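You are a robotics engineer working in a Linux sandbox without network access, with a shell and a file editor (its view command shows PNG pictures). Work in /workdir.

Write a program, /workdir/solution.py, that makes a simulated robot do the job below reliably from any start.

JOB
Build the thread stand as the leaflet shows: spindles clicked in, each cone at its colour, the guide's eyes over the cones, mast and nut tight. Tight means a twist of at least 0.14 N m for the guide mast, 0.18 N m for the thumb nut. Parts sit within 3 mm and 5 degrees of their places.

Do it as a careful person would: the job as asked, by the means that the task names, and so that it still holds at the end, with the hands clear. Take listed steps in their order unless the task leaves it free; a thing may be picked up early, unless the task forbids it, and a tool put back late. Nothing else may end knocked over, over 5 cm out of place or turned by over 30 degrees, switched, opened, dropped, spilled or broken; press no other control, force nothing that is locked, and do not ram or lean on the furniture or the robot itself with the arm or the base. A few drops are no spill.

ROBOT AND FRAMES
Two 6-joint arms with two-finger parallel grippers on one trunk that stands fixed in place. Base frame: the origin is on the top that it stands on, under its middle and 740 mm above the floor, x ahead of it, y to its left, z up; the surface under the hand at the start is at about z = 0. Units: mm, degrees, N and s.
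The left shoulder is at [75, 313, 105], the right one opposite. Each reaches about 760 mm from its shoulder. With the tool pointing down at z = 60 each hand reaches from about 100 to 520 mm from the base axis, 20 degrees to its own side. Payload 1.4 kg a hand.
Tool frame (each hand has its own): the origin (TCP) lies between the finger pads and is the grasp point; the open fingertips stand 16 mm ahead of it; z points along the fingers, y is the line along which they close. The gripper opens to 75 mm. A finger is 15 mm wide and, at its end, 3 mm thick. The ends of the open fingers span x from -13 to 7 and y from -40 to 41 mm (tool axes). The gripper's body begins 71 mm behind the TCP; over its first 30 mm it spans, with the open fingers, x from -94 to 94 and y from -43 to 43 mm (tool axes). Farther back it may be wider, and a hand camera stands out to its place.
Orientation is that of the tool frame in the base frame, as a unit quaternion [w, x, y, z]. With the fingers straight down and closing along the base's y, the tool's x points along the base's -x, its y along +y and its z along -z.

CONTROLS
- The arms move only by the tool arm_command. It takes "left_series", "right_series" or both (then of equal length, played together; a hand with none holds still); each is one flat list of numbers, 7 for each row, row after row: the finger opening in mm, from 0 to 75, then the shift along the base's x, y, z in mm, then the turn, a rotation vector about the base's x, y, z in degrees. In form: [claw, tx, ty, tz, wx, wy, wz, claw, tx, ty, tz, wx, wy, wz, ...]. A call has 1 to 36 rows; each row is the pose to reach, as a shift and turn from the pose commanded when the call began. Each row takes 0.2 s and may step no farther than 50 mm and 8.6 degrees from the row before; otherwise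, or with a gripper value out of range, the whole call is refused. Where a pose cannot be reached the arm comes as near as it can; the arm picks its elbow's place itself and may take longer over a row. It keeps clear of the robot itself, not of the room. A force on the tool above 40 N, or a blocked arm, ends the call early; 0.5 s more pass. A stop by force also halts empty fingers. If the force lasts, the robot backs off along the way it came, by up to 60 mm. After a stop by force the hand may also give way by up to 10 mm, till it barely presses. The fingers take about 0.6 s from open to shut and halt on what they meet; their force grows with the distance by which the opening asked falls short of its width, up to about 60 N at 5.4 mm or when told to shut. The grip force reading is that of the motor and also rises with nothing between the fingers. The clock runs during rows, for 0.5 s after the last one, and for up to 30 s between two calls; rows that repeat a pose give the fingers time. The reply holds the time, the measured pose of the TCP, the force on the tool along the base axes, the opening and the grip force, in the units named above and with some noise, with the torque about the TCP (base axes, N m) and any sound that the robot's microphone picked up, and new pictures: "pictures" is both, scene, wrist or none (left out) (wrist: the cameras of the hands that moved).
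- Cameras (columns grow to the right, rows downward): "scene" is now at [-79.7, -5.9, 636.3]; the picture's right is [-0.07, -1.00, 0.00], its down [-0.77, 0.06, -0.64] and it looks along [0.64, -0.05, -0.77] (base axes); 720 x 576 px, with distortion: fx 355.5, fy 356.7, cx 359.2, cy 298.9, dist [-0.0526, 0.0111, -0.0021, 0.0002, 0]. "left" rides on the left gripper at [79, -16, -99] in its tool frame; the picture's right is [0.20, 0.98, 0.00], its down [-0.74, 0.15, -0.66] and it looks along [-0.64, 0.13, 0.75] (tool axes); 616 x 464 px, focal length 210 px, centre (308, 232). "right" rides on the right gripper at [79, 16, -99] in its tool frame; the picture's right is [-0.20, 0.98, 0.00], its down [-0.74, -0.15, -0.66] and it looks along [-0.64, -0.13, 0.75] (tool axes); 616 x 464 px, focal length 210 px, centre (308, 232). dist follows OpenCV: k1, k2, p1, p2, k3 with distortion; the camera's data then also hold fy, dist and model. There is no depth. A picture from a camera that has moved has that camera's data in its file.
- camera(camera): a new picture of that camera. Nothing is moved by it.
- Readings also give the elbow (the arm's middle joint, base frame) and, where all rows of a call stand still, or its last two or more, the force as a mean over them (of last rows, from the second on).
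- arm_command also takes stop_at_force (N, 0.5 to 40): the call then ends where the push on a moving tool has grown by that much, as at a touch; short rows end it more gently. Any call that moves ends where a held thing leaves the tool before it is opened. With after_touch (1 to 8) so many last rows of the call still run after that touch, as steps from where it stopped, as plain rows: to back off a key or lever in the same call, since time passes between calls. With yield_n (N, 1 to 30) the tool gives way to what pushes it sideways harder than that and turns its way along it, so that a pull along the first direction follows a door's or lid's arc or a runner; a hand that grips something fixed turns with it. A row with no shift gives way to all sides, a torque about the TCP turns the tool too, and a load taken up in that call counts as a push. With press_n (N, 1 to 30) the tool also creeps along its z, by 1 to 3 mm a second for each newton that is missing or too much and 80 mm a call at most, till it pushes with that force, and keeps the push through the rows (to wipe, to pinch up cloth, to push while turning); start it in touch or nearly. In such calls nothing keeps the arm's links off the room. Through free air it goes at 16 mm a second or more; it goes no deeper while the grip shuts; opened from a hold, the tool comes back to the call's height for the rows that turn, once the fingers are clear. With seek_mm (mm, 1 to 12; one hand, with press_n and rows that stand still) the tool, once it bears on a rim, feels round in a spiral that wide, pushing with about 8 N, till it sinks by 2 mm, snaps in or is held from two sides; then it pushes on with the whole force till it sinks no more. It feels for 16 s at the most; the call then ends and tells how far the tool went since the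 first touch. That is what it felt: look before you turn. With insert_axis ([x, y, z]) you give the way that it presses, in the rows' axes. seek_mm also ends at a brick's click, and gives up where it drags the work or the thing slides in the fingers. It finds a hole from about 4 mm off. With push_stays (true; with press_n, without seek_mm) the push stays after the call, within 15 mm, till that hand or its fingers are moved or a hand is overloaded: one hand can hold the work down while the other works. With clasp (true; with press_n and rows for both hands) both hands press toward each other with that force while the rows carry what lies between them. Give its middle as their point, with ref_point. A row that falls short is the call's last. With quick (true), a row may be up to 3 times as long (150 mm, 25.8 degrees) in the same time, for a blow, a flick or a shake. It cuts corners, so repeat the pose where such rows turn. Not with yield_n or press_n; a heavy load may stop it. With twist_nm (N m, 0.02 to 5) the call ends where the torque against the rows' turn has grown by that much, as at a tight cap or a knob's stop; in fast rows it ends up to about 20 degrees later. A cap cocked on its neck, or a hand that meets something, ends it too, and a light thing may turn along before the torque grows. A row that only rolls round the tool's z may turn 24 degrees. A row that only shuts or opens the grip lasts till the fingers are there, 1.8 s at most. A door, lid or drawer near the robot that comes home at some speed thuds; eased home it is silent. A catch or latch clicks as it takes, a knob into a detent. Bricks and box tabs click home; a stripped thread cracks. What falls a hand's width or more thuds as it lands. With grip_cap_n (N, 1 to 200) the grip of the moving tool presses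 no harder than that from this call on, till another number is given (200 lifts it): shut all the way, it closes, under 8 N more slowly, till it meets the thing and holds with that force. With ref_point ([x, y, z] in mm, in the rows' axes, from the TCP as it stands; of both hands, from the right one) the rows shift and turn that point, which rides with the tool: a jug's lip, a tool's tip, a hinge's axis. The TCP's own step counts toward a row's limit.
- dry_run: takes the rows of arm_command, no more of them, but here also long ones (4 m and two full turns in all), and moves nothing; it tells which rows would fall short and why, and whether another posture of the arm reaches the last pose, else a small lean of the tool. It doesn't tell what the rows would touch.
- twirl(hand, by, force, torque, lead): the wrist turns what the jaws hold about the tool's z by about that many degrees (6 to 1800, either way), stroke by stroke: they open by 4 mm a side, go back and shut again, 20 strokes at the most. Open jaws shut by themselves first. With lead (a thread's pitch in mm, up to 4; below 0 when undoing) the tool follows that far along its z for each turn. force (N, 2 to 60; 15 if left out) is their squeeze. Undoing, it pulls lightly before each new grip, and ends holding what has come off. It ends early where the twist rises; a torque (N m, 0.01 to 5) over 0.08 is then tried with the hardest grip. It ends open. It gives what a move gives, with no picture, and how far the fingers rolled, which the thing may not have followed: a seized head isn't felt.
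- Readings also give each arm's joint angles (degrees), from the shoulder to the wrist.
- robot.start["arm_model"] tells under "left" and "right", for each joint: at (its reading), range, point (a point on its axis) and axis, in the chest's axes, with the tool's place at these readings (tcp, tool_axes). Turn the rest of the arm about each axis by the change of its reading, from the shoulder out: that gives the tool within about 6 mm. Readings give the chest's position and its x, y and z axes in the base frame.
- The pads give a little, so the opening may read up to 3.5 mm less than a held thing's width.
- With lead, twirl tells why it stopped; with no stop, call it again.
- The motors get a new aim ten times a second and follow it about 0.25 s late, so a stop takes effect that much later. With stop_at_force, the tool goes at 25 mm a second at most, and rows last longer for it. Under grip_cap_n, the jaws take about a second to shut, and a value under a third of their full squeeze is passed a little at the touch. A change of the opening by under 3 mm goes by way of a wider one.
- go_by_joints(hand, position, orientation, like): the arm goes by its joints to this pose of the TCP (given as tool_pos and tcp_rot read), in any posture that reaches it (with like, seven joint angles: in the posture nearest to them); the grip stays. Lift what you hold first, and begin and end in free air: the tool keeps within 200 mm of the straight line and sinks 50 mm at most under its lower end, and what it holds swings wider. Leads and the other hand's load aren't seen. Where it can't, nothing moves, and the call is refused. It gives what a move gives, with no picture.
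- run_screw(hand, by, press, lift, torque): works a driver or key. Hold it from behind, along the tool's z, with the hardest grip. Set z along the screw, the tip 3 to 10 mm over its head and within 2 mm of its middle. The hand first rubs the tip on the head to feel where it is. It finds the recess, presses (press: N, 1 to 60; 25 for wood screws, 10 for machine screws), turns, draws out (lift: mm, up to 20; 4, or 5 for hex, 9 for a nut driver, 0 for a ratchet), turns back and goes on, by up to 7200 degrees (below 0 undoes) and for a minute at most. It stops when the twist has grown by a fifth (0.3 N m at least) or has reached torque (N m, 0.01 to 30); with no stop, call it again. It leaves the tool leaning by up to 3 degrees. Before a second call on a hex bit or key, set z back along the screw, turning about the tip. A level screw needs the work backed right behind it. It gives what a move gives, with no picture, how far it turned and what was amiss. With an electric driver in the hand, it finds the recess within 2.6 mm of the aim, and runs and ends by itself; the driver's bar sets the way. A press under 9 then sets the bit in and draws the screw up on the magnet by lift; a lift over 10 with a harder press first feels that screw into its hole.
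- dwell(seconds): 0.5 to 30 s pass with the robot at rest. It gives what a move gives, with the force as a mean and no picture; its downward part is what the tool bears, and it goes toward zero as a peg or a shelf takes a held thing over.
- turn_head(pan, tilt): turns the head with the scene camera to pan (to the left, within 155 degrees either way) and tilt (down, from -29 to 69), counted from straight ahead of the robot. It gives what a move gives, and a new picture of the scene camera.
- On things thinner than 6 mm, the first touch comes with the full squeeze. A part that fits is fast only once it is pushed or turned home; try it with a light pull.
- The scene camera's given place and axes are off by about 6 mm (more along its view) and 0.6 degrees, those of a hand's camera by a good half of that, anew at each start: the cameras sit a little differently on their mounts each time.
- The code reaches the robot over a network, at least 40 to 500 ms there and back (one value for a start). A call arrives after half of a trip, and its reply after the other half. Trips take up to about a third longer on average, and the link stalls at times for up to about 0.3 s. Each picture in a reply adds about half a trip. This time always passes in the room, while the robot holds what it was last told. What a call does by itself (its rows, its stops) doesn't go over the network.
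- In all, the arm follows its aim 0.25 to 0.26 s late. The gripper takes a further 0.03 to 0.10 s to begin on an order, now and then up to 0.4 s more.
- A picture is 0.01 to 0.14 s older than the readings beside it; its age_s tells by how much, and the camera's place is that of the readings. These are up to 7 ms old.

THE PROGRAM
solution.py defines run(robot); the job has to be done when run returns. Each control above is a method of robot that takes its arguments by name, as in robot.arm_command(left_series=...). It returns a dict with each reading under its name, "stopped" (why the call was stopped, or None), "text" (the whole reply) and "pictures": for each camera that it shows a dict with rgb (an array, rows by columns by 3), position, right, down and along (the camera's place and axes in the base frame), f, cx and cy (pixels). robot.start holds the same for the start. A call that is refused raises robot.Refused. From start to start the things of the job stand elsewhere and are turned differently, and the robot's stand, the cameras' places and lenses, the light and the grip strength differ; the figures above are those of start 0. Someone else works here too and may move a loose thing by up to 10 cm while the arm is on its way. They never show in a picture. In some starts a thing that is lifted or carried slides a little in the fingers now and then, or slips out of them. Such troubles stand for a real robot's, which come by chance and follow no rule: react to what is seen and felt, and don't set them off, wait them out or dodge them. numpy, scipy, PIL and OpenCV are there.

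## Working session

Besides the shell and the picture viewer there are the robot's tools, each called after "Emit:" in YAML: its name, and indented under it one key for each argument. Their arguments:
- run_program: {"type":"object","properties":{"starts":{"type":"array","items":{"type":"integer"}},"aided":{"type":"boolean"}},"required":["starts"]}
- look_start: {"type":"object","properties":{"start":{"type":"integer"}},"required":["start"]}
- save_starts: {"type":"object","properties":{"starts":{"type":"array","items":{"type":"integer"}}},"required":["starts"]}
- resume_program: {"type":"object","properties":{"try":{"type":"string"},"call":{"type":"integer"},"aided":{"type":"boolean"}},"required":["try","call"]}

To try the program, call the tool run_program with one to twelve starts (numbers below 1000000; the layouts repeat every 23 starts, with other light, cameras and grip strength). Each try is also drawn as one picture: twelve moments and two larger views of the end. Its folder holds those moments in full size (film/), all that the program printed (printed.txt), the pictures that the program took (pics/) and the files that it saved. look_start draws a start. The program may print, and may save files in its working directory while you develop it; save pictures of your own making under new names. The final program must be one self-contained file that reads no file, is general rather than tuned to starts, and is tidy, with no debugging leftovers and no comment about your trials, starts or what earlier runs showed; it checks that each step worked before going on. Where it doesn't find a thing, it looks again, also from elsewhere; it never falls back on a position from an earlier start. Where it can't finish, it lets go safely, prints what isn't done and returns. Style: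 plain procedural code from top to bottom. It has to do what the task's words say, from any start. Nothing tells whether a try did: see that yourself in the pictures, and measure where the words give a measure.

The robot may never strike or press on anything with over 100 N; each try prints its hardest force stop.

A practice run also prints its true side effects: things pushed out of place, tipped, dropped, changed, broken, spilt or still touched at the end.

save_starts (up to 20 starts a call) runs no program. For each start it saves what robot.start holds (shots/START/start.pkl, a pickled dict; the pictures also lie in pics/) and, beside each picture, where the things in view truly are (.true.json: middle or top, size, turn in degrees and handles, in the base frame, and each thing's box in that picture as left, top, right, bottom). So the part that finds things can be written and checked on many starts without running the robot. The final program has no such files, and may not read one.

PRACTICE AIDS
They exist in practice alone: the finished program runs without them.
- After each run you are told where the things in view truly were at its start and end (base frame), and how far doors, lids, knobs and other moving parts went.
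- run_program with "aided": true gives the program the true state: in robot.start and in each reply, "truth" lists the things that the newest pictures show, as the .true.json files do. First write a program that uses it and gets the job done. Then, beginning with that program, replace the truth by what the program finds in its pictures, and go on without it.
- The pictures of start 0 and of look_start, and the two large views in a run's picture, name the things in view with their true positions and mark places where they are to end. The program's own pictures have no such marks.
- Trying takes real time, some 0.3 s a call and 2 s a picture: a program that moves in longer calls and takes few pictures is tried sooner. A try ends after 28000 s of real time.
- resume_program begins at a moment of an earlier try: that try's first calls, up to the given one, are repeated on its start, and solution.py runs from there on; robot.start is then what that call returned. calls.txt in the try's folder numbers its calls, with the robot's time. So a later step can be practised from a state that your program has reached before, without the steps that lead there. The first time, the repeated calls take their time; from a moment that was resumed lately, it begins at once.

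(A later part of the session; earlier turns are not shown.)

View /workdir/v/a.jpg

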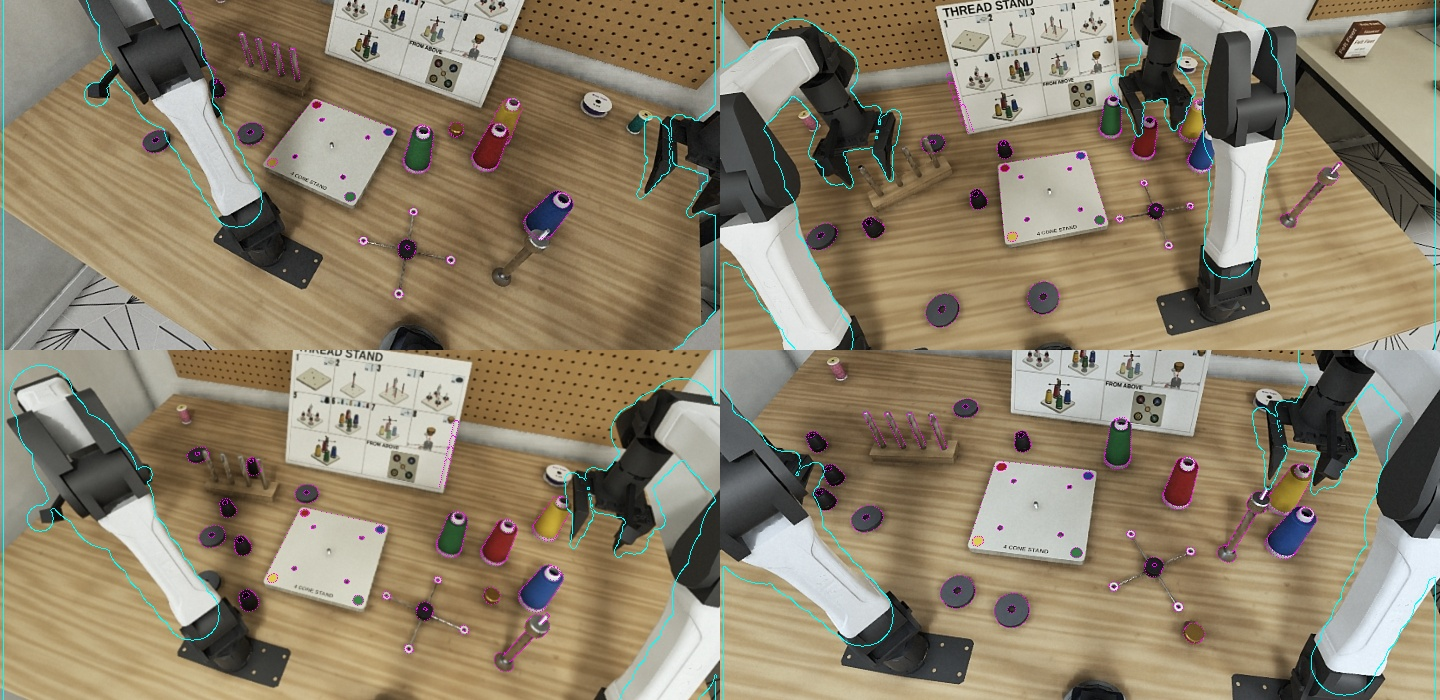

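```bash
cd /workdir; ls -la . src dev runs; wc src/*
```

```text
.:
total 48
drwxr-xr-x  9 agent agent 4096 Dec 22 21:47 .
drwxr-xr-x 22 root  root  4096 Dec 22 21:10 ..
drwxr-xr-x  2 agent agent 4096 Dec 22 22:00 dev
drwxr-xr-x  2 agent agent 4096 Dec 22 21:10 pics
drwxr-xr-x  8 agent agent 4096 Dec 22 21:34 runs
drwxr-xr-x 28 agent agent 4096 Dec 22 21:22 shots
-rw-r--r--  1 agent agent 5168 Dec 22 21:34 solution.py
drwxr-xr-x  2 agent agent 4096 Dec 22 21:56 src
drwxr-xr-x  3 agent agent 4096 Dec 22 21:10 start0
drwxr-xr-x  2 agent agent 4096 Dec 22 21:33 v

dev:
total 31536
drwxr-xr-x 2 agent agent     4096 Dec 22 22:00 .
drwxr-xr-x 9 agent agent     4096 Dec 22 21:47 ..
-rw-r--r-- 1 agent agent    39361 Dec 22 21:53 OUT0.pkl
-rw-r--r-- 1 agent agent 32077344 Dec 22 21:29 V0.pkl
-rw-r--r-- 1 agent agent      699 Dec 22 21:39 an.py
-rw-r--r-- 1 agent agent      386 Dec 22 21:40 an2.py
-rw-r--r-- 1 agent agent     3615 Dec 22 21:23 base0.py
-rw-r--r-- 1 agent agent     4010 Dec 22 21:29 cal0.py
-rw-r--r-- 1 agent agent     2703 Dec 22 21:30 cal1.py
-rw-r--r-- 1 agent agent      673 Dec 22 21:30 cal2.py
-rw-r--r-- 1 agent agent     1461 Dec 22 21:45 col.py
-rw-r--r-- 1 agent agent     1475 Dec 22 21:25 e1.py
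-rw-r--r-- 1 agent agent     2139 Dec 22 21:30 e2.py
-rw-r--r-- 1 agent agent     1553 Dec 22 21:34 e3.py
-rw-r--r-- 1 agent agent     1839 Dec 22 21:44 fg.py
-rw-r--r-- 1 agent agent    89767 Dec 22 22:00 lay.pkl
-rw-r--r-- 1 agent agent     1991 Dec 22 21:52 lib.py
-rw-r--r-- 1 agent agent      896 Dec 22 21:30 show.py
-rw-r--r-- 1 agent agent     2138 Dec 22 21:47 t1.py
-rw-r--r-- 1 agent agent     3541 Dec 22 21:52 t2.py
-rw-r--r-- 1 agent agent     1601 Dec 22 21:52 t3.py
-rw-r--r-- 1 agent agent     2987 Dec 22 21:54 t4.py
-rw-r--r-- 1 agent agent     1244 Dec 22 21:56 t5.py

runs:
total 32
drwxr-xr-x 8 agent agent 4096 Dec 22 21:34 .
drwxr-xr-x 9 agent agent 4096 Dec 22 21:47 ..
drwxr-xr-x 3 agent agent 4096 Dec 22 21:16 002_start1
drwxr-xr-x 4 agent agent 4096 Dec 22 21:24 004_start0
drwxr-xr-x 4 agent agent 4096 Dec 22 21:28 005_start0
drwxr-xr-x 4 agent agent 4096 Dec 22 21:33 006_start0
drwxr-xr-x 4 agent agent 4096 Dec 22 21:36 007_start0
drwxr-xr-x 4 agent agent 4096 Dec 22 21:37 007_start4

src:
total 56
drwxr-xr-x 2 agent agent  4096 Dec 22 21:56 .
drwxr-xr-x 9 agent agent  4096 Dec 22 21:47 ..
-rw-r--r-- 1 agent agent  8806 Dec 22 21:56 p1_model.py
-rw-r--r-- 1 agent agent  7114 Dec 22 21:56 p2_belief.py
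-rw-r--r-- 1 agent agent 18317 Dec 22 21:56 p3_vision.py
-rw-r--r-- 1 agent agent  7122 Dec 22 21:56 p4_search.py
  219  1218  8806 src/p1_model.py
  180   815  7114 src/p2_belief.py
  345  2433 18317 src/p3_vision.py
  140   849  7122 src/p4_search.py
  884  5315 41359 total
```

```bash
cd /workdir; cat src/p1_model.py src/p2_belief.py
```

```text
"""Builds the thread stand: mast, spindles, felt pads, adapters, cones, guide and thumb nut.

Every part is a known solid whose outline is fitted in the pictures. One Kalman filter holds the
places of the parts together with the errors of the arms and cameras, so each look also calibrates.
Lengths are in mm and angles in radians unless a name says otherwise.
"""
import cv2
import numpy as np
from scipy.spatial.transform import Rotation

# ------------------------------------------------------------------ geometry

DEG = np.pi / 180
UP = np.array([0.0, 0.0, 1.0])
norm = np.linalg.norm


def rot_x(angle):
    c, s = np.cos(angle), np.sin(angle)
    return np.array([[1, 0, 0], [0, c, -s], [0, s, c]])


def rot_y(angle):
    c, s = np.cos(angle), np.sin(angle)
    return np.array([[c, 0, s], [0, 1, 0], [-s, 0, c]])


def rot_z(angle):
    c, s = np.cos(angle), np.sin(angle)
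    return np.array([[c, -s, 0], [s, c, 0], [0, 0, 1]])


def turn(vector):
    return cv2.Rodrigues(np.array(vector, float))[0]


def turn_vector(matrix):
    return Rotation.from_matrix(matrix).as_rotvec()


def chain(outer, inner):
    """A pose is (position, rotation matrix); this puts inner into the frame that holds outer."""
    return outer[0] + outer[1] @ inner[0], outer[1] @ inner[1]


def invert(pose):
    return -pose[0] @ pose[1], pose[1].T


def raised(pose, height):
    return pose[0] + height * UP, pose[1]


def wrap(angle, period=2 * np.pi):
    return (angle + period / 2) % period - period / 2


def heading(matrix):
    return np.arctan2(matrix[1, 0], matrix[0, 0])


def lean(pose):
    return np.arccos(np.clip(pose[1][2, 2], -1, 1))


def ramp(value, low, high):
    return np.clip((value - low) / (high - low), 0, 1)


# ------------------------------------------------------------------ the arms

SIDE = {"left": 1.0, "right": -1.0}
OTHER = {"left": "right", "right": "left"}
SHOULDER = {hand: np.array([60.0, 300 * side, 105.0]) for hand, side in SIDE.items()}
UPPER_ARM = np.array([0.0, 0.0, 264.0])
FOREARM = np.array([-60.0, 0.0, 245.0])
WRIST = np.array([0.0, 0.0, 74.0])
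TOOL = np.array([43.9, 0.0, 166.3])
JOINT_LOW = np.array([-145, -85, 22, -88, -88, -118]) * DEG
JOINT_HIGH = np.array([145, 115, 172, 88, 88, 118]) * DEG
CAMERA_AXES = Rotation.from_matrix([[0.2030, -0.7386, -0.6428], [0.9792, 0.1531, 0.1333],
                                    [0.0, -0.6565, 0.7543]]).as_matrix()
MOUNT = {hand: (np.array([78.5, -16.1 * side, -99.5]),
                np.diag([1, side, 1]) @ CAMERA_AXES @ np.diag([side, 1, 1])) for hand, side in SIDE.items()}


def links(hand, joints):
    """The poses of upper arm, forearm, wrist and tool."""
    swing = rot_z(joints[0])
    upper = SHOULDER[hand] + 20 * swing[:, 0], swing @ rot_y(joints[1])
    fore = chain(upper, (UPPER_ARM, rot_y(joints[2])))
    wrist = chain(fore, (FOREARM, rot_y(joints[3])))
    palm = chain(wrist, (WRIST, rot_x(joints[4]) @ rot_z(joints[5])))
    return upper, fore, wrist, (palm[0] + palm[1] @ TOOL, palm[1])


def forward(hand, joints):
    return links(hand, joints)[3]


def inverse(hand, pose):
    """The joint angles for a tool pose; beyond the reach they lie outside the joints' ranges."""
    palm = pose[0] - pose[1] @ TOOL - SHOULDER[hand]
    swing = np.arctan2(palm[1], palm[0])
    axes = rot_z(-swing) @ pose[1]
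    pitch = np.arctan2(axes[0, 2], axes[2, 2]) % (2 * np.pi)
    out = np.hypot(palm[0], palm[1]) - 20 - WRIST[2] * np.sin(pitch)
    high = palm[2] - WRIST[2] * np.cos(pitch)
    first, second = UPPER_ARM[2], np.hypot(FOREARM[0], FOREARM[2])
    bend = np.arccos(min(max((out ** 2 + high ** 2 - first ** 2 - second ** 2) / (2 * first * second), -1), 1))
    shoulder = np.arctan2(out, high) - np.arctan2(second * np.sin(bend), first + second * np.cos(bend))
    elbow = bend + np.arctan2(-FOREARM[0], FOREARM[2])
    return np.array([swing, shoulder, elbow, pitch - shoulder - elbow,
                     -np.arcsin(min(max(axes[1, 2], -1), 1)), np.arctan2(axes[1, 0], axes[1, 1])])


def joint_margin(joints):
    return min((joints - JOINT_LOW).min(), (JOINT_HIGH - joints).min())


def weight_torques(joints):
    """Roughly what the arm's own weight puts on each joint, in N m."""
    pitch = joints[1] + joints[2] + joints[3]
    wrist = 1.9 * np.sin(pitch)
    elbow = wrist + 5.2 * np.sin(joints[1] + joints[2] - 14 * DEG)
    aside = np.sin(joints[4]) * np.cos(pitch)
    return np.array([0, elbow + 8.4 * np.sin(joints[1]), elbow, wrist, 0.2 * aside + 0.2 * np.tanh(4 * aside), 0])


def balls_along(start, end, radius, spacing):
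    count = int(norm(np.subtract(end, start)) / spacing) + 2
    return np.c_[np.linspace(start, end, count), np.full(count, radius)]


FINGER_BALLS = np.vstack([balls_along((back + r, r, z), (6.5 - r, r, z), r, 1.5 * r) for z, back, r in (
    (14, -5, 2), (10, -9, 2.2), (5, -14, 2.8), (-1, -20, 3.5), (-9, -28, 5), (-19, -40, 7), (-32, -60, 9),
    (-52, -95, 13))] + [balls_along((-84, 29, -60), (-22, 29, -60), 12, 16)])
BODY_BALLS = np.vstack([balls_along((x, -38, -80), (x, 38, -80), 11, 13) for x in (-10, -28, -46, -65, -84)]
                       + [balls_along((x, -30, -65), (x, 30, -65), 8, 12) for x in (-20, -42, -64, -86)]
                       + [balls_along((-48, 0, -105), (-44, 0, -170), 36, 25),
                          balls_along((-15, -4, -116), (75, -15, -108), 5, 9), [[85, -17, -106, 17]]])


def hand_balls(hand, gap):
    """Balls (x, y, z, radius) that fill the gripper and its camera, in the tool's frame."""
    finger = FINGER_BALLS + [0, gap / 2, 0, 0]
    return np.vstack([finger, finger * [1, -1, 1, 1], BODY_BALLS * [1, SIDE[hand], 1, 1]])


def placed(pose, balls):
    return np.c_[balls[:, :3] @ pose[1].T + pose[0], balls[:, 3]]


LINK_BALLS = (np.vstack([balls_along((0, 0, 30), (0, 0, 200), 38, 35), [[0, 0, 225, 50], [0, 0, 264, 52]]]),
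              np.vstack([balls_along((-60, 0, 40), FOREARM, 38, 35), [[-25, 0, 20, 48]]]),
              np.array([[0, 0, 0, 45], [0, 0, 45, 40], [-62, 0, 74, 42], [-50, 0, 35, 35]], float))


# ------------------------------------------------------------------ the parts

COLOURS = ("red", "blue", "green", "yellow")
CORNERS = np.array([[1, 1, 0], [1, -1, 0], [-1, -1, 0], [-1, 1, 0]], float)
PLATE_TOP = 17.0
PLATE_HALF = 104.8
HOLE_OFFSET = 56.0
DOT_OFFSET = 89.3
RACK_PITCH = 44.0
RACK_FLOOR = 9.0
RACK_TOP = 24.0


def solid(colour, profile, creases=(), at=(0, 0, 0), axes=np.eye(3)):
    """A turned body. Its profile of (radius, height) runs out along the bottom, up, and in along the top."""
    return dict(colour=colour, profile=np.array(profile, float), creases=creases, pose=(np.array(at, float), axes))


def cone_shape(colour):
    return [solid("grey", [(0, 0), (27.5, 0), (27.2, 8), (0, 8)]),
            solid(colour, [(0, 8), (27, 8), (20, 95), (0, 95)]),
            solid("grey", [(0, 95), (12.8, 95), (11.6, 105), (9, 105), (9, 95)], creases=(3,))]


SHAPES = {
    "plate": [solid("steel", [(0, 0), (4, 0), (4, 13), (0, 13)])],
    "mast": [solid("steel", [(0, 0), (17, 0), (10, 14), (7, 14), (7, 145), (14, 145), (14, 164), (12.5, 165),
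                             (2.5, 165), (2.5, 191), (0, 191)])],
    "spindle": [solid("steel", [(0, 0), (4, 0), (4, 12), (6, 12), (6, 101), (5, 104), (2.5, 106), (0, 106)])],
    "pad": [solid("dark", [(6.6, 0), (27.8, 0), (27.8, 10), (6.6, 10), (6.6, 0)], creases=(3,))],
    "adapter": [solid("dark", [(6.6, 0), (17.5, 0), (17.5, 6), (12.3, 34), (6.6, 34), (6.6, 0)], creases=(4,))],
    "guide": [solid("dark", [(3.3, 0), (15, 0), (15, 16), (3.3, 16), (3.3, 0)], creases=(3,))]
             + [solid("light", [(4, 0), (8, 0), (8, 4), (4, 4), (4, 0)], at=HOLE_OFFSET * corner) for corner in CORNERS]
             + [solid("wire", [(0, 15), (2, 15), (2, 70), (0, 70)], at=(0, 0, 2),
                      axes=rot_z((45 + 90 * k) * DEG) @ rot_y(90 * DEG)) for k in range(4)],
    "nut": [solid("brass", [(0, 0), (8, 0), (8, 12), (15, 12), (15, 22.5), (13.5, 24), (0, 24)])],
    **{colour: cone_shape(colour) for colour in COLOURS},
}


def frusta_of(shape):
    """Rows of (foot x y z, axis x y z, length, foot radius, top radius) that fill a shape."""
    rows = []
    for body in shape:
        place, axes = body["pose"]
        for (r0, z0), (r1, z1) in zip(body["profile"], body["profile"][1:]):
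            if z1 > z0:
                rows.append([*(place + z0 * axes[:, 2]), *axes[:, 2], z1 - z0, r0, r1])
    return np.array(rows)


FRUSTA = {kind: frusta_of(shape) for kind, shape in SHAPES.items()}
HEIGHT = {kind: max(body["profile"][:, 1].max() for body in shape if body["colour"] != "wire")
          for kind, shape in SHAPES.items()}


def frusta_at(kind, pose):
    rows = FRUSTA[kind]
    return np.c_[rows[:, :3] @ pose[1].T + pose[0], rows[:, 3:6] @ pose[1].T, rows[:, 6:]]


# ------------------------------------------------------------------ what is believed

BELIEF = {"mean": np.zeros(0), "cov": np.zeros((0, 0)), "slots": {}}
PARTS = {}
ARMS = {}
ARM_SPREAD = np.r_[np.array([1.0, 1.2, 1.5, 2.5, 3.0, 2.0]) * DEG,        # zero error of each joint
                   np.array([0, 0.04, 0.04, 0.20, 0.6, 0]) * DEG,         # its give for each N m
                   np.array([0.06, 0.03, 0.02, 0.04, 0.06, 0.06]) * DEG,  # its play
                   2, 2, 6, np.full(3, 0.35 * DEG),                       # the camera's seat
                   3, 3, 3, np.array([1.2, 1.2, 0.1]) * DEG]              # the arm's footing
ARM_MEAN = np.r_[np.zeros(6), np.array([0, 0.06, 0.02, 0.35, 1.2, 0]) * DEG,
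                 np.array([-0.13, -0.04, 0, -0.03, -0.06, -0.09]) * DEG, np.zeros(12)]
POSTURE_SPREAD = np.array([0.08, 0.1, 0.1, 0.2, 0.2, 0.15]) * DEG


def believe(name, spread, mean=0.0):
    """Starts the unknowns of this name afresh, independent of all others."""
    if name not in BELIEF["slots"]:
        BELIEF["slots"][name] = len(BELIEF["mean"]) + np.arange(len(spread))
        BELIEF["mean"] = np.pad(BELIEF["mean"], (0, len(spread)))
        BELIEF["cov"] = np.pad(BELIEF["cov"], (0, len(spread)))
    slot = BELIEF["slots"][name]
    BELIEF["mean"][slot] = mean
    BELIEF["cov"][slot] = BELIEF["cov"][:, slot] = 0
    BELIEF["cov"][slot, slot] = np.square(spread)


def doubt(name, spread, keep=1.0):
    slot = BELIEF["slots"][name]
    BELIEF["mean"][slot] *= keep
    BELIEF["cov"][slot] *= keep
    BELIEF["cov"][:, slot] *= keep
    BELIEF["cov"][slot, slot] += np.square(spread)


def value(name):
    return BELIEF["mean"][BELIEF["slots"][name]]


def pose_spread(sideways, height, tilt_deg, yaw_deg):
    return np.array([sideways, sideways, height, tilt_deg * DEG, tilt_deg * DEG, yaw_deg * DEG])


def start_belief():
    BELIEF.update(mean=np.zeros(0), cov=np.zeros((0, 0)), slots={})
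    PARTS.clear()
    believe("scene", np.r_[3.5, 3.5, 9, np.full(3, 0.45 * DEG)])
    for hand in SIDE:
        believe(hand, ARM_SPREAD, ARM_MEAN)
        believe(hand + " posture", POSTURE_SPREAD)
        ARMS[hand] = dict(joints=None, slack=np.zeros(6), gap=75.0)


def note_joints(hand, joints):
    """Takes in a new reading: the play shifts sides, and what held for the last posture fades."""
    arm = ARMS[hand]
    if arm["joints"] is not None:
        change = joints - arm["joints"]
        arm["slack"] = np.clip(arm["slack"] + change / (0.2 * DEG), -1, 1)
        keep = np.exp(-norm(change) / (40 * DEG) - 0.05 * min(norm(change) / DEG, 1))
        doubt(hand + " posture", POSTURE_SPREAD * np.sqrt(1 - keep ** 2), keep)
    arm["joints"] = joints


def note_reply(reply):
    for hand, side in SIDE.items():
        if hand + "_tool_pos" in reply:
            read = np.delete(reply[hand + "_joint angles"], 2) - [0, 0, 0, 0, 90, 0]
            by_joints = forward(hand, read * [-side, 1, 1, 1, -side, -side] * DEG)[1]
            axes = Rotation.from_quat(np.roll(reply[hand + "_tcp_rot"], -1)).as_matrix()
            axes = turn(0.3 * turn_vector(by_joints @ axes.T)) @ axes
            note_joints(hand, inverse(hand, (np.array(reply[hand + "_tool_pos"], float), axes)))
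            ARMS[hand].update(gap=reply[hand + "_finger_gap"], force=np.array(reply[hand + "_wrist_force"]),
                              torque=np.array(reply[hand + "_wrist_torque"]))


def joint_error(hand, joints):
    """How far the links truly stand from what the motors read."""
    errors = value(hand)
    return (errors[:6] + errors[6:12] * weight_torques(joints) + errors[12:18] * ARMS[hand]["slack"]
            + value(hand + " posture"))


def footing(hand):
    error = value(hand)[24:]
    axes = turn(error[3:])
    return SHOULDER[hand] + error[:3] - axes @ SHOULDER[hand], axes


def pose_at(hand, joints):
    """Where the tool truly is when the motors read these angles."""
    return chain(footing(hand), forward(hand, joints + joint_error(hand, joints)))


def joints_for(hand, pose):
    """What the motors read when the tool truly is at this pose."""
    joints = inverse(hand, chain(invert(footing(hand)), pose))
    return joints - joint_error(hand, joints)


def tool_pose(hand):
    return pose_at(hand, ARMS[hand]["joints"])


def arm_balls(hand, joints, gap):
    """Balls that fill the upper arm, forearm, wrist and hand: four arrays in the base frame."""
    foot = footing(hand)
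    return [placed(chain(foot, pose), balls) for pose, balls
            in zip(links(hand, joints + joint_error(hand, joints)), LINK_BALLS + (hand_balls(hand, gap),))]


def camera_seat(hand):
    error = value(hand)[18:24]
    return chain(MOUNT[hand], (error[:3], turn(error[3:])))


def camera_pose(view):
    name = view["camera"]
    if name == "scene":
        return chain(view["given"], (value(name)[:3], turn(value(name)[3:])))
    return chain(pose_at(name, view["joints"]), camera_seat(name))


def set_part(name, kind, pose, spread, holder=None):
    """Puts a part at a pose in the base frame, or in the frame of the hand or the plate that holds it."""
    PARTS.setdefault(name, {}).update(kind=kind, pose=pose, holder=holder)
    believe(name, spread)


def own_pose(name):
    (place, axes), error = PARTS[name]["pose"], value(name)
    return place + error[:3], turn(error[3:]) @ axes


def frame_of(holder):
    if holder is None:
        return np.zeros(3), np.eye(3)
    return tool_pose(holder) if holder in SIDE else part_pose(holder)


def part_pose(name):
    return chain(frame_of(PARTS[name]["holder"]), own_pose(name))


def sensitivity(pose_of, names):
    """How a pose (shift, turn) depends on the unknowns of these parts, arms and cameras."""
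    base = pose_of()
    rows = np.zeros((6, len(BELIEF["mean"])))
    names = [name for name in names if name]
    for name in set(names + [hand + " posture" for hand in names if hand in SIDE]):
        for index in BELIEF["slots"][name]:
            BELIEF["mean"][index] += 1e-4
            place, axes = pose_of()
            BELIEF["mean"][index] -= 1e-4
            change = axes @ base[1].T
            rows[:, index] = np.r_[place - base[0], change[2, 1], change[0, 2], change[1, 0]] / 1e-4
    return rows


def hand_over(name, holder):
    """From now on the part rides with this hand or the plate or, with None, stays where it is."""
    def pose_of():
        return chain(invert(frame_of(holder)), part_pose(name))
    slot = BELIEF["slots"][name]
    mapping = np.eye(len(BELIEF["mean"]))
    mapping[slot] = sensitivity(pose_of, [name, holder, PARTS[name]["holder"]])
    PARTS[name].update(pose=pose_of(), holder=holder)
    BELIEF["mean"][slot] = 0
    BELIEF["cov"] = mapping @ BELIEF["cov"] @ mapping.T


def fuse(rows, information, pull):
    """The Kalman step for a measurement of rows @ unknowns, given in information form."""
    cross = BELIEF["cov"] @ rows.T
    gain = cross @ np.linalg.inv(np.eye(len(rows)) + information @ rows @ cross)
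    BELIEF["mean"] += gain @ pull
    cov = BELIEF["cov"] - gain @ information @ cross.T
    BELIEF["cov"] = (cov + cov.T) / 2
```

```bash
cd /workdir; cat src/p3_vision.py
```

```text
# ------------------------------------------------------------------ pictures

TINTS = ("steel", "grey", "dark", "light", "brass") + COLOURS
WOOD = {}
RACK_HOLES = []
POSTS = np.array([[0, 0, 0, *UP, 90, 52, 40], [0, 0, 60, -0.28, 0, 0.96, 300, 24, 24]]
                 + [[*SHOULDER[hand][:2], 0, *UP, 135, 46, 46] for hand in SIDE]
                 + [[SHOULDER[hand][0], SHOULDER[hand][1] + aside, 0, *UP, 4, 50, 50] for hand in SIDE for aside in (-70, 70)])
SAMPLES = np.random.default_rng(0).standard_normal((1500, 6))
NEAR_FINGER = np.array([(6, 0, 16), (6, 3, 16), (-4, 0, 16), (6, 26, -60), (6, 2, -60), (-48, 0, -22),
                        (-70, 0, -60), (-14, 38, -66)], float)
PALM_CORNERS = np.array([(x, y * half, z) for y in (-1, 1) for x, half, z in (
    (2, 46, -72), (2, 46, -90), (-14, 46, -58), (-94, 46, -54), (-40, 56, -90), (-14, 40, -150))], float)


def project(view, local):
    """Pixels of points given in the camera's frame."""
    depth = np.maximum(local[..., 2], 5)
    x, y = local[..., 0] / depth, local[..., 1] / depth
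    if view["dist"].any():
        k1, k2, p1, p2 = view["dist"][:4]
        r2 = np.minimum(x * x + y * y, 4)
        scale = 1 + r2 * (k1 + k2 * r2) + 2 * p1 * y + 2 * p2 * x
        x, y = x * scale + p2 * r2, y * scale + p1 * r2
    lens = view["lens"]
    return np.stack([x * lens[0, 0] + lens[0, 2], y * lens[1, 1] + lens[1, 2]], -1)


def pixels_of(view, points):
    eye, axes = camera_pose(view)
    return project(view, (points - eye) @ axes)


def points_at_height(view, pixels, height):
    """Where the pixels' rays come down to a height; far away for rays that do not."""
    eye, axes = camera_pose(view)
    flat = cv2.undistortPoints(np.array(pixels, float).reshape(-1, 1, 2), view["lens"], view["dist"])[:, 0]
    rays = np.c_[flat, np.ones(len(flat))] @ axes.T
    return eye + rays * (abs(eye[2] - height) / np.maximum(-rays[:, 2:], 1e-3))


def on_table(points):
    return (points[:, 0] > 20) & (points[:, 0] < 700) & (points[:, 1] > -720) & (points[:, 1] < 900)


def robot_mask(view):
    """The pixels that the robot itself fills, and the picture's rim."""
    mask = np.ones(view["rgb"].shape[:2], np.uint8)
    mask[4:-4, 4:-4] = 0
    eye, axes = camera_pose(view)
    for hand, arm in ARMS.items():
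        if hand == view["camera"]:
            seat = camera_seat(hand)
            finger = NEAR_FINGER + [0, arm["gap"] / 2, 0]
            for corners in (finger, finger * [1, -1, 1], PALM_CORNERS):
                hull = cv2.convexHull(project(view, (corners - seat[0]) @ seat[1]).round().astype(np.int32))
                cv2.fillConvexPoly(mask, hull, 1)
                cv2.polylines(mask, [hull], True, 1, 4)
        else:
            balls = np.vstack(arm_balls(hand, arm["joints"], arm["gap"]))
            local = (balls[:, :3] - eye) @ axes
            for pixel, depth, radius in zip(project(view, local), local[:, 2], balls[:, 3]):
                if depth > 60:
                    cv2.circle(mask, pixel.astype(int), int(view["lens"][0, 0] * radius / depth + 2), 1, -1)
    return mask > 0


def tint_maps(light, red, warm):
    """How much each pixel looks like each of TINTS, from its brightness and hue relative to the wood."""
    def near(centre_red, centre_warm, inner, outer):
        return ramp(np.hypot(red - centre_red, warm - centre_warm), outer, inner)
    grey = near(-0.16, -0.3, 0.12, 0.29)
    dark = np.maximum(grey, ramp(light, -0.8, -1.3) * near(-0.1, -0.2, 0.3, 0.45)) * ramp(light, 0.05, -0.55)
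    return np.stack([0 * grey, grey, dark, grey * ramp(light, -0.7, 0), near(0.17, 0.6, 0.28, 0.52),
                     near(1.1, -0.2, 0.45, 0.9), near(-0.65, -0.9, 0.33, 0.62), near(-0.85, 0.2, 0.32, 0.62),
                     near(-0.02, 0.75, 0.28, 0.58)])


def edge_maps(tones):
    """The strength, from 0 to 1, of an edge across each of eight directions."""
    tones = tones * np.float32([1, 1.3, 1.3])
    across, down = (cv2.Sobel(tones, cv2.CV_32F, dx, 1 - dx, scale=1 / 8) for dx in (1, 0))
    xx, xy, yy = (across * across).sum(-1), (across * down).sum(-1), (down * down).sum(-1)
    maps = []
    for angle in np.arange(8) * np.pi / 8:
        c, s = float(np.cos(angle)), float(np.sin(angle))
        strength = c * c * xx + 2 * c * s * xy + s * s * yy
        maps.append(strength / (strength + 0.05 ** 2 + 4 * (xx + yy - strength)))
    return np.stack(maps)


def make_view(camera, picture):
    """A picture with its camera's data and the maps that the fits work on."""
    axes = Rotation.from_matrix(np.transpose([picture["right"], picture["down"], picture["along"]])).as_matrix()
    view = dict(camera=camera, given=(np.array(picture["position"], float), axes),
                dist=np.array(picture.get("dist", np.zeros(5)), float),
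                rgb=cv2.GaussianBlur(np.float32(picture["rgb"]), (0, 0), 0.6),
                lens=np.array([[picture["f"], 0, picture["cx"] - 0.5],
                               [0, picture.get("fy", picture["f"]), picture["cy"] - 0.5], [0, 0, 1]]))
    if camera in SIDE:
        view["joints"] = inverse(camera, chain(view["given"], invert(MOUNT[camera])))
        note_joints(camera, view["joints"])
    view["hidden"] = robot_mask(view)
    logs = np.log(view["rgb"] + 12)
    tones = np.dstack([logs.mean(-1), logs[..., 0] - logs[..., 1], logs[..., 1] - logs[..., 2]])
    rows, columns = np.array(np.nonzero(~view["hidden"][::6, ::6])) * 6
    table = tones[rows, columns][on_table(points_at_height(view, np.c_[columns, rows], 0))]
    table = table[(abs(table[:, 1] - 0.2) < 0.15) & (abs(table[:, 2] - 0.38) < 0.17)]
    if len(table) > 300:
        WOOD[camera] = np.median(table, 0)
    view["tones"] = tones - WOOD.get(camera, np.float32([4.9, 0.17, 0.32]))
    view["tints"] = tint_maps(*cv2.split(view["tones"]))
    view["edges"] = edge_maps(tones)
    return view


# ------------------------------------------------------------------ outlines

def ring(radius, spacing):
    angles = np.linspace(0, 2 * np.pi, max(int(2 * np.pi * radius / spacing), 10), endpoint=False)
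    return np.c_[np.cos(angles), np.sin(angles), 0 * angles]


def marks(points, along, outward, tint):
    """Outline samples: rows of (point, direction of the edge, outward direction, tint inside)."""
    rows = np.empty((len(points), 10))
    rows[:, :3], rows[:, 3:6], rows[:, 6:9], rows[:, 9] = points, along, outward, TINTS.index(tint)
    return rows


def moved_marks(pose, rows):
    return np.c_[rows[:, :3] @ pose[1].T + pose[0], rows[:, 3:6] @ pose[1].T, rows[:, 6:9] @ pose[1].T, rows[:, 9]]


def body_outline(body, eye, spacing):
    """The rims and flanks of a turned body that stand out for an eye given in the body's frame."""
    profile, tint = body["profile"], body["colour"]
    steps = np.diff(profile, axis=0)
    normals = steps[:, ::-1] * [1, -1] / norm(steps, axis=1)[:, None]
    found = []
    for index in range(1, len(profile) - 1):
        (radius, height), before, after = profile[index], normals[index - 1], normals[index]
        if before[0] * after[1] - before[1] * after[0] > 0:
            radial = ring(radius, spacing)
            sight = np.c_[radial @ eye - radius, np.full(len(radial), eye[2] - height)]
            faces = (sight @ before > 0).astype(int) + (sight @ after > 0)
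            for spokes, inside in ((radial[faces == 1], tint), (radial[(faces == 2) & (index in body["creases"])], "steel")):
                outward = spokes * (before + after)[0] + UP * (before + after)[1]
                found.append(marks(spokes * radius + height * UP, spokes @ rot_z(np.pi / 2), outward, inside))
    for (radius, height), step, normal in zip(profile, steps, normals):
        if step[1] > 2:
            cosine = (radius - normal[1] * (eye[2] - height) / normal[0]) / max(norm(eye[:2]), 1e-6)
            count = int(norm(step) / spacing) + 1
            flank = [radius, height] + step * (np.arange(count)[:, None] + 0.5) / count
            for sign in (-1, 1) if abs(cosine) < 1 else ():
                spoke = rot_z(np.arctan2(eye[1], eye[0]) + sign * np.arccos(cosine))[:, 0]
                plane = np.array([spoke, UP])
                found.append(marks(flank @ plane, step @ plane / norm(step), normal @ plane, tint))
    return np.vstack(found)


def plate_outline(eye, spacing):
    """The plate's colour dots, its holes and its far edges."""
    found = []
    for corner, colour in zip(CORNERS, PARTS["plate"]["colours"]):
        for offset, radius, tint in ((DOT_OFFSET, 10.3, colour), (HOLE_OFFSET, 4.9, "dark")):
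            spokes = ring(radius, 0.7 * spacing)
            found.append(marks(offset * corner + radius * spokes, spokes @ rot_z(np.pi / 2), spokes, tint))
    for quarter in range(4):
        outward, along, _ = rot_z(quarter * np.pi / 2).T
        if eye @ outward < PLATE_HALF:
            found.append(marks(PLATE_HALF * outward + np.arange(-90, 90, 2.5 * spacing)[:, None] * along,
                               along, outward, "light"))
    return found


def blocked(eye, points, frusta, margin):
    """Whether the line from each point to the eye passes through one of the frusta, grown by a margin."""
    if not len(frusta):
        return np.zeros(len(points), bool)
    rays, starts = eye - points, points[:, None] - frusta[:, :3]
    axis, length, foot, top = frusta[:, 3:6], frusta[:, 6], frusta[:, 7], frusta[:, 8]
    level, climb = (starts * axis).sum(-1), rays @ axis.T + 1e-9
    ends = (-margin - level) / climb, (length + margin - level) / climb
    first, last = np.maximum(np.minimum(*ends), 0), np.minimum(np.maximum(*ends), 1)
    radius, growth = foot + margin + (top - foot) / length * level, (top - foot) / length * climb
    a = (rays ** 2).sum(-1)[:, None] - climb ** 2 - growth ** 2
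    b = (starts * rays[:, None]).sum(-1) - level * climb - radius * growth
    c = (starts ** 2).sum(-1) - level ** 2 - radius ** 2
    least = np.min([t * (a * t + 2 * b) + c for t in (first, last, np.clip(-b / (a + 1e-9), first, last))], 0)
    return ((least < 0) & (first < last)).any(1)


def whole_outline(view, kind, pose, pitch):
    """A part's outline, sampled every few pixels: points, their outward directions in the picture, and tints."""
    eye, axes = camera_pose(view)
    local_eye = (eye - pose[0]) @ pose[1]
    spacing = pitch * norm(local_eye - HEIGHT[kind] / 2 * UP) / view["lens"][0, 0]
    if kind == "plate":
        rows = plate_outline(local_eye, spacing)
    else:
        rows = [moved_marks(body["pose"], body_outline(body, (local_eye - body["pose"][0]) @ body["pose"][1], spacing))
                for body in SHAPES[kind] if body["colour"] != "wire"]
    rows = np.vstack(rows)
    rows = moved_marks(pose, rows[~blocked(local_eye, rows[:, :3], FRUSTA[kind], -0.3)])
    local = (rows[:, :3] - eye) @ axes
    pixels = project(view, local)
    normals = (project(view, local + 0.1 * rows[:, 3:6] @ axes) - pixels)[:, ::-1] * [1, -1]
    normals *= np.sign(((project(view, local + 0.1 * rows[:, 6:9] @ axes) - pixels) * normals).sum(1))[:, None]
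    normals /= norm(normals, axis=1)[:, None] + 1e-12
    return rows[:, :3], normals, rows[:, 9].astype(int)


def outline(view, kind, pose, others, pitch=2.5):
    """That much of an outline as nothing hides, and what share of the whole it is."""
    eye, axes = camera_pose(view)
    points, normals, tints = whole_outline(view, kind, pose, pitch)
    local = (points - eye) @ axes
    shown = ~lookup(view["hidden"][None], 0, project(view, local)) & (local[:, 2] > 25)
    shown[shown] = ~blocked(eye, points[shown], others, 1.0)
    return points[shown], normals[shown], tints[shown], shown.sum() / max(len(shown), 1)


def lookup(maps, layers, pixels):
    columns = np.clip(pixels[..., 0] + 0.5, 0, maps.shape[2] - 1).astype(int)
    rows = np.clip(pixels[..., 1] + 0.5, 0, maps.shape[1] - 1).astype(int)
    return maps[layers, rows, columns]


def match(view, pixels, normals, tints, reach=1.5):
    """How well each outline sample lies on an edge that has the part's colour on its inner side."""
    directions = np.round(np.arctan2(normals[:, 1], normals[:, 0]) * 8 / np.pi).astype(int) % 8
    edge = lookup(view["edges"], directions, pixels)
    inside = lookup(view["tints"], tints, pixels - reach * normals)
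    outside = lookup(view["tints"], tints, pixels + reach * normals)
    return np.where(tints == 0, edge, 0.5 * edge * (0.3 + 0.7 * inside) + 0.5 * (inside - 0.8 * outside))


def standing_frusta(*without):
    """All that is known to stand about or be held, as frusta."""
    found = [frusta_at(part["kind"], part_pose(name)) for name, part in PARTS.items() if name not in without]
    return np.vstack(found + [POSTS] + [[[*place[:2], 0, *UP, RACK_TOP, 16, 16]] for place in RACK_HOLES])


# ------------------------------------------------------------------ fitting a part to a picture

def pixel_rates(view, points, centre):
    """The points' pixels, and how these move with a shift of the part and a turn about its centre."""
    pixels = pixels_of(view, points)
    moves = [np.tile(unit, (len(points), 1)) for unit in np.eye(3)] + [np.cross(unit, points - centre) for unit in np.eye(3)]
    return pixels, (pixels_of(view, points + 1e-4 * np.array(moves)) - pixels) / 1e-4


def nudged(pose, change):
    return pose[0] + change[:3], turn(change[3:]) @ pose[1]


def edge_offsets(view, pixels, normals, width):
    """How far along its normal each sample lies from the likeliest edge, and how clear that edge is."""
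    steps = np.arange(-5, 5.1, 0.5)
    lines = pixels[:, None] + normals[:, None] * steps[:, None]
    aside = normals[:, None, ::-1] * [0.8, -0.8]
    shades = sum(cv2.remap(view["rgb"], np.float32(lines + k * aside), None, cv2.INTER_CUBIC) for k in (-1, 0, 1)) / 3
    slope = norm(shades[:, 2:] - shades[:, :-2], axis=2) / (norm(shades, axis=2).mean(1)[:, None] + 25)
    before, middle, after = slope[:, :-2], slope[:, 1:-1], slope[:, 2:]
    merit = np.sqrt(middle) * (middle >= before) * (middle > after) * np.exp(-0.5 * (steps[2:-2] / width) ** 2)
    best = np.arange(len(pixels)), merit.argmax(1)
    bend = np.minimum(before[best] - 2 * middle[best] + after[best], -1e-9)
    offsets = steps[2:-2][best[1]] + np.clip(0.25 * (before[best] - after[best]) / bend, -0.25, 0.25)
    return offsets, ramp(middle[best], 0.02, 0.09) * (merit[best] > 0)


def rough_fits(view, kind, pose, others, root):
    """A few poses, in units of the prior's spread, at which the outline matches best."""
    points, normals, tints, _ = outline(view, kind, pose, others, 4)
    if len(points) < 6:
        return []
    pixels, rates = pixel_rates(view, points, pose[0])
    rates = np.float32(root.T @ rates.reshape(6, -1))
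    span = np.sqrt((rates ** 2).sum() / len(points))
    seeds, scale = np.zeros((1, 6)), 1.3
    while span * scale > 0.8:
        count = len(SAMPLES) if span > 3 else 300
        trials = np.vstack([seeds, seeds[np.arange(count) % len(seeds)] + scale * SAMPLES[:count]])
        moves = (np.float32(trials) @ rates).reshape(len(trials), -1, 2)
        scores = match(view, np.float32(pixels) + moves, np.float32(normals), tints).mean(1) - 0.004 * (trials ** 2).sum(1)
        seeds = []
        while len(seeds) < 6 and scores.max() > -1:
            best = scores.argmax()
            seeds.append(trials[best])
            scores[((moves - moves[best]) ** 2).sum(2).mean(1) < 1.5 ** 2] = -1
        seeds, scale = np.array(seeds), scale / 2.5
    return list(seeds[:3])


def fine_fit(view, kind, pose, others, root, guess):
    """Slides the outline onto the picture's edges, from a guess in units of the prior's spread."""
    for width in (2.0, 1.5, 1.2):
        trial = nudged(pose, root @ guess)
        points, normals, tints, share = outline(view, kind, trial, others)
        if len(points) < 10:
            return None
        pixels, rates = pixel_rates(view, points, trial[0])
        offsets, clear = edge_offsets(view, pixels, normals, width)
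        design = np.c_[(rates * normals).sum(2).T @ root, np.full(len(points), 0.15)]
        wanted = offsets + design[:, :6] @ guess
        misses = offsets
        for _ in range(4):
            weights = clear / (1 + (misses / (0.4 * width)) ** 2) ** 2 / (0.45 ** 2 + 0.05 ** 2 * len(points))
            information = design.T @ (design * weights[:, None])
            pull = design.T @ (weights * wanted)
            solution = np.linalg.solve(information + np.eye(7), pull)
            misses = wanted - design @ solution
        guess = solution[:6]
    swell = information[:6, 6] / (information[6, 6] + 1)
    return dict(guess=guess, share=share, count=len(points), pose=nudged(pose, root @ guess),
                information=information[:6, :6] - np.outer(swell, information[6, :6]), pull=pull[:6] - swell * pull[6],
                snug=float(np.mean(np.minimum(2 * clear, 1) / (1 + (misses / 0.8) ** 4))),
                score=float(match(view, pixels, normals, tints).mean()))


def measure(view, name, least=0.45):
    """Fits a part to a picture and takes the fit in. True: seen, False: not there, None: not in view."""
    kind, pose, camera = PARTS[name]["kind"], part_pose(name), camera_pose(view)
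    others = standing_frusta(name)
    points, _, _, share = outline(view, kind, pose, others)
    if len(points) < 12 or share < 0.15:
        return None
    rows = sensitivity(lambda: chain(camera, chain(invert(camera_pose(view)), part_pose(name))),
                       [name, view["camera"], PARTS[name]["holder"]])
    blur = np.diag(pose_spread(0.05 + 0.12 * norm(pose[0] - camera[0]) / view["lens"][0, 0], 0.2, 0.08, 0.08) ** 2)
    root = np.linalg.cholesky(rows @ BELIEF["cov"] @ rows.T + blur)
    fits = [fine_fit(view, kind, pose, others, root, guess) for guess in rough_fits(view, kind, pose, others, root)]
    fit = max(filter(None, fits), key=lambda f: f["snug"] + f["score"] - 0.008 * f["guess"] @ f["guess"], default=None)
    PARTS[name]["fit"] = fit
    if fit is None:
        return None
    if fit["snug"] < least or fit["score"] < 0.7 * least or norm(fit["guess"]) > 6:
        return False
    whiten = np.linalg.inv(root)
    soften = np.linalg.inv(np.eye(6) + fit["information"] @ whiten @ blur @ whiten.T)
    fuse(whiten @ rows, soften @ fit["information"], soften @ fit["pull"])
    return True
```

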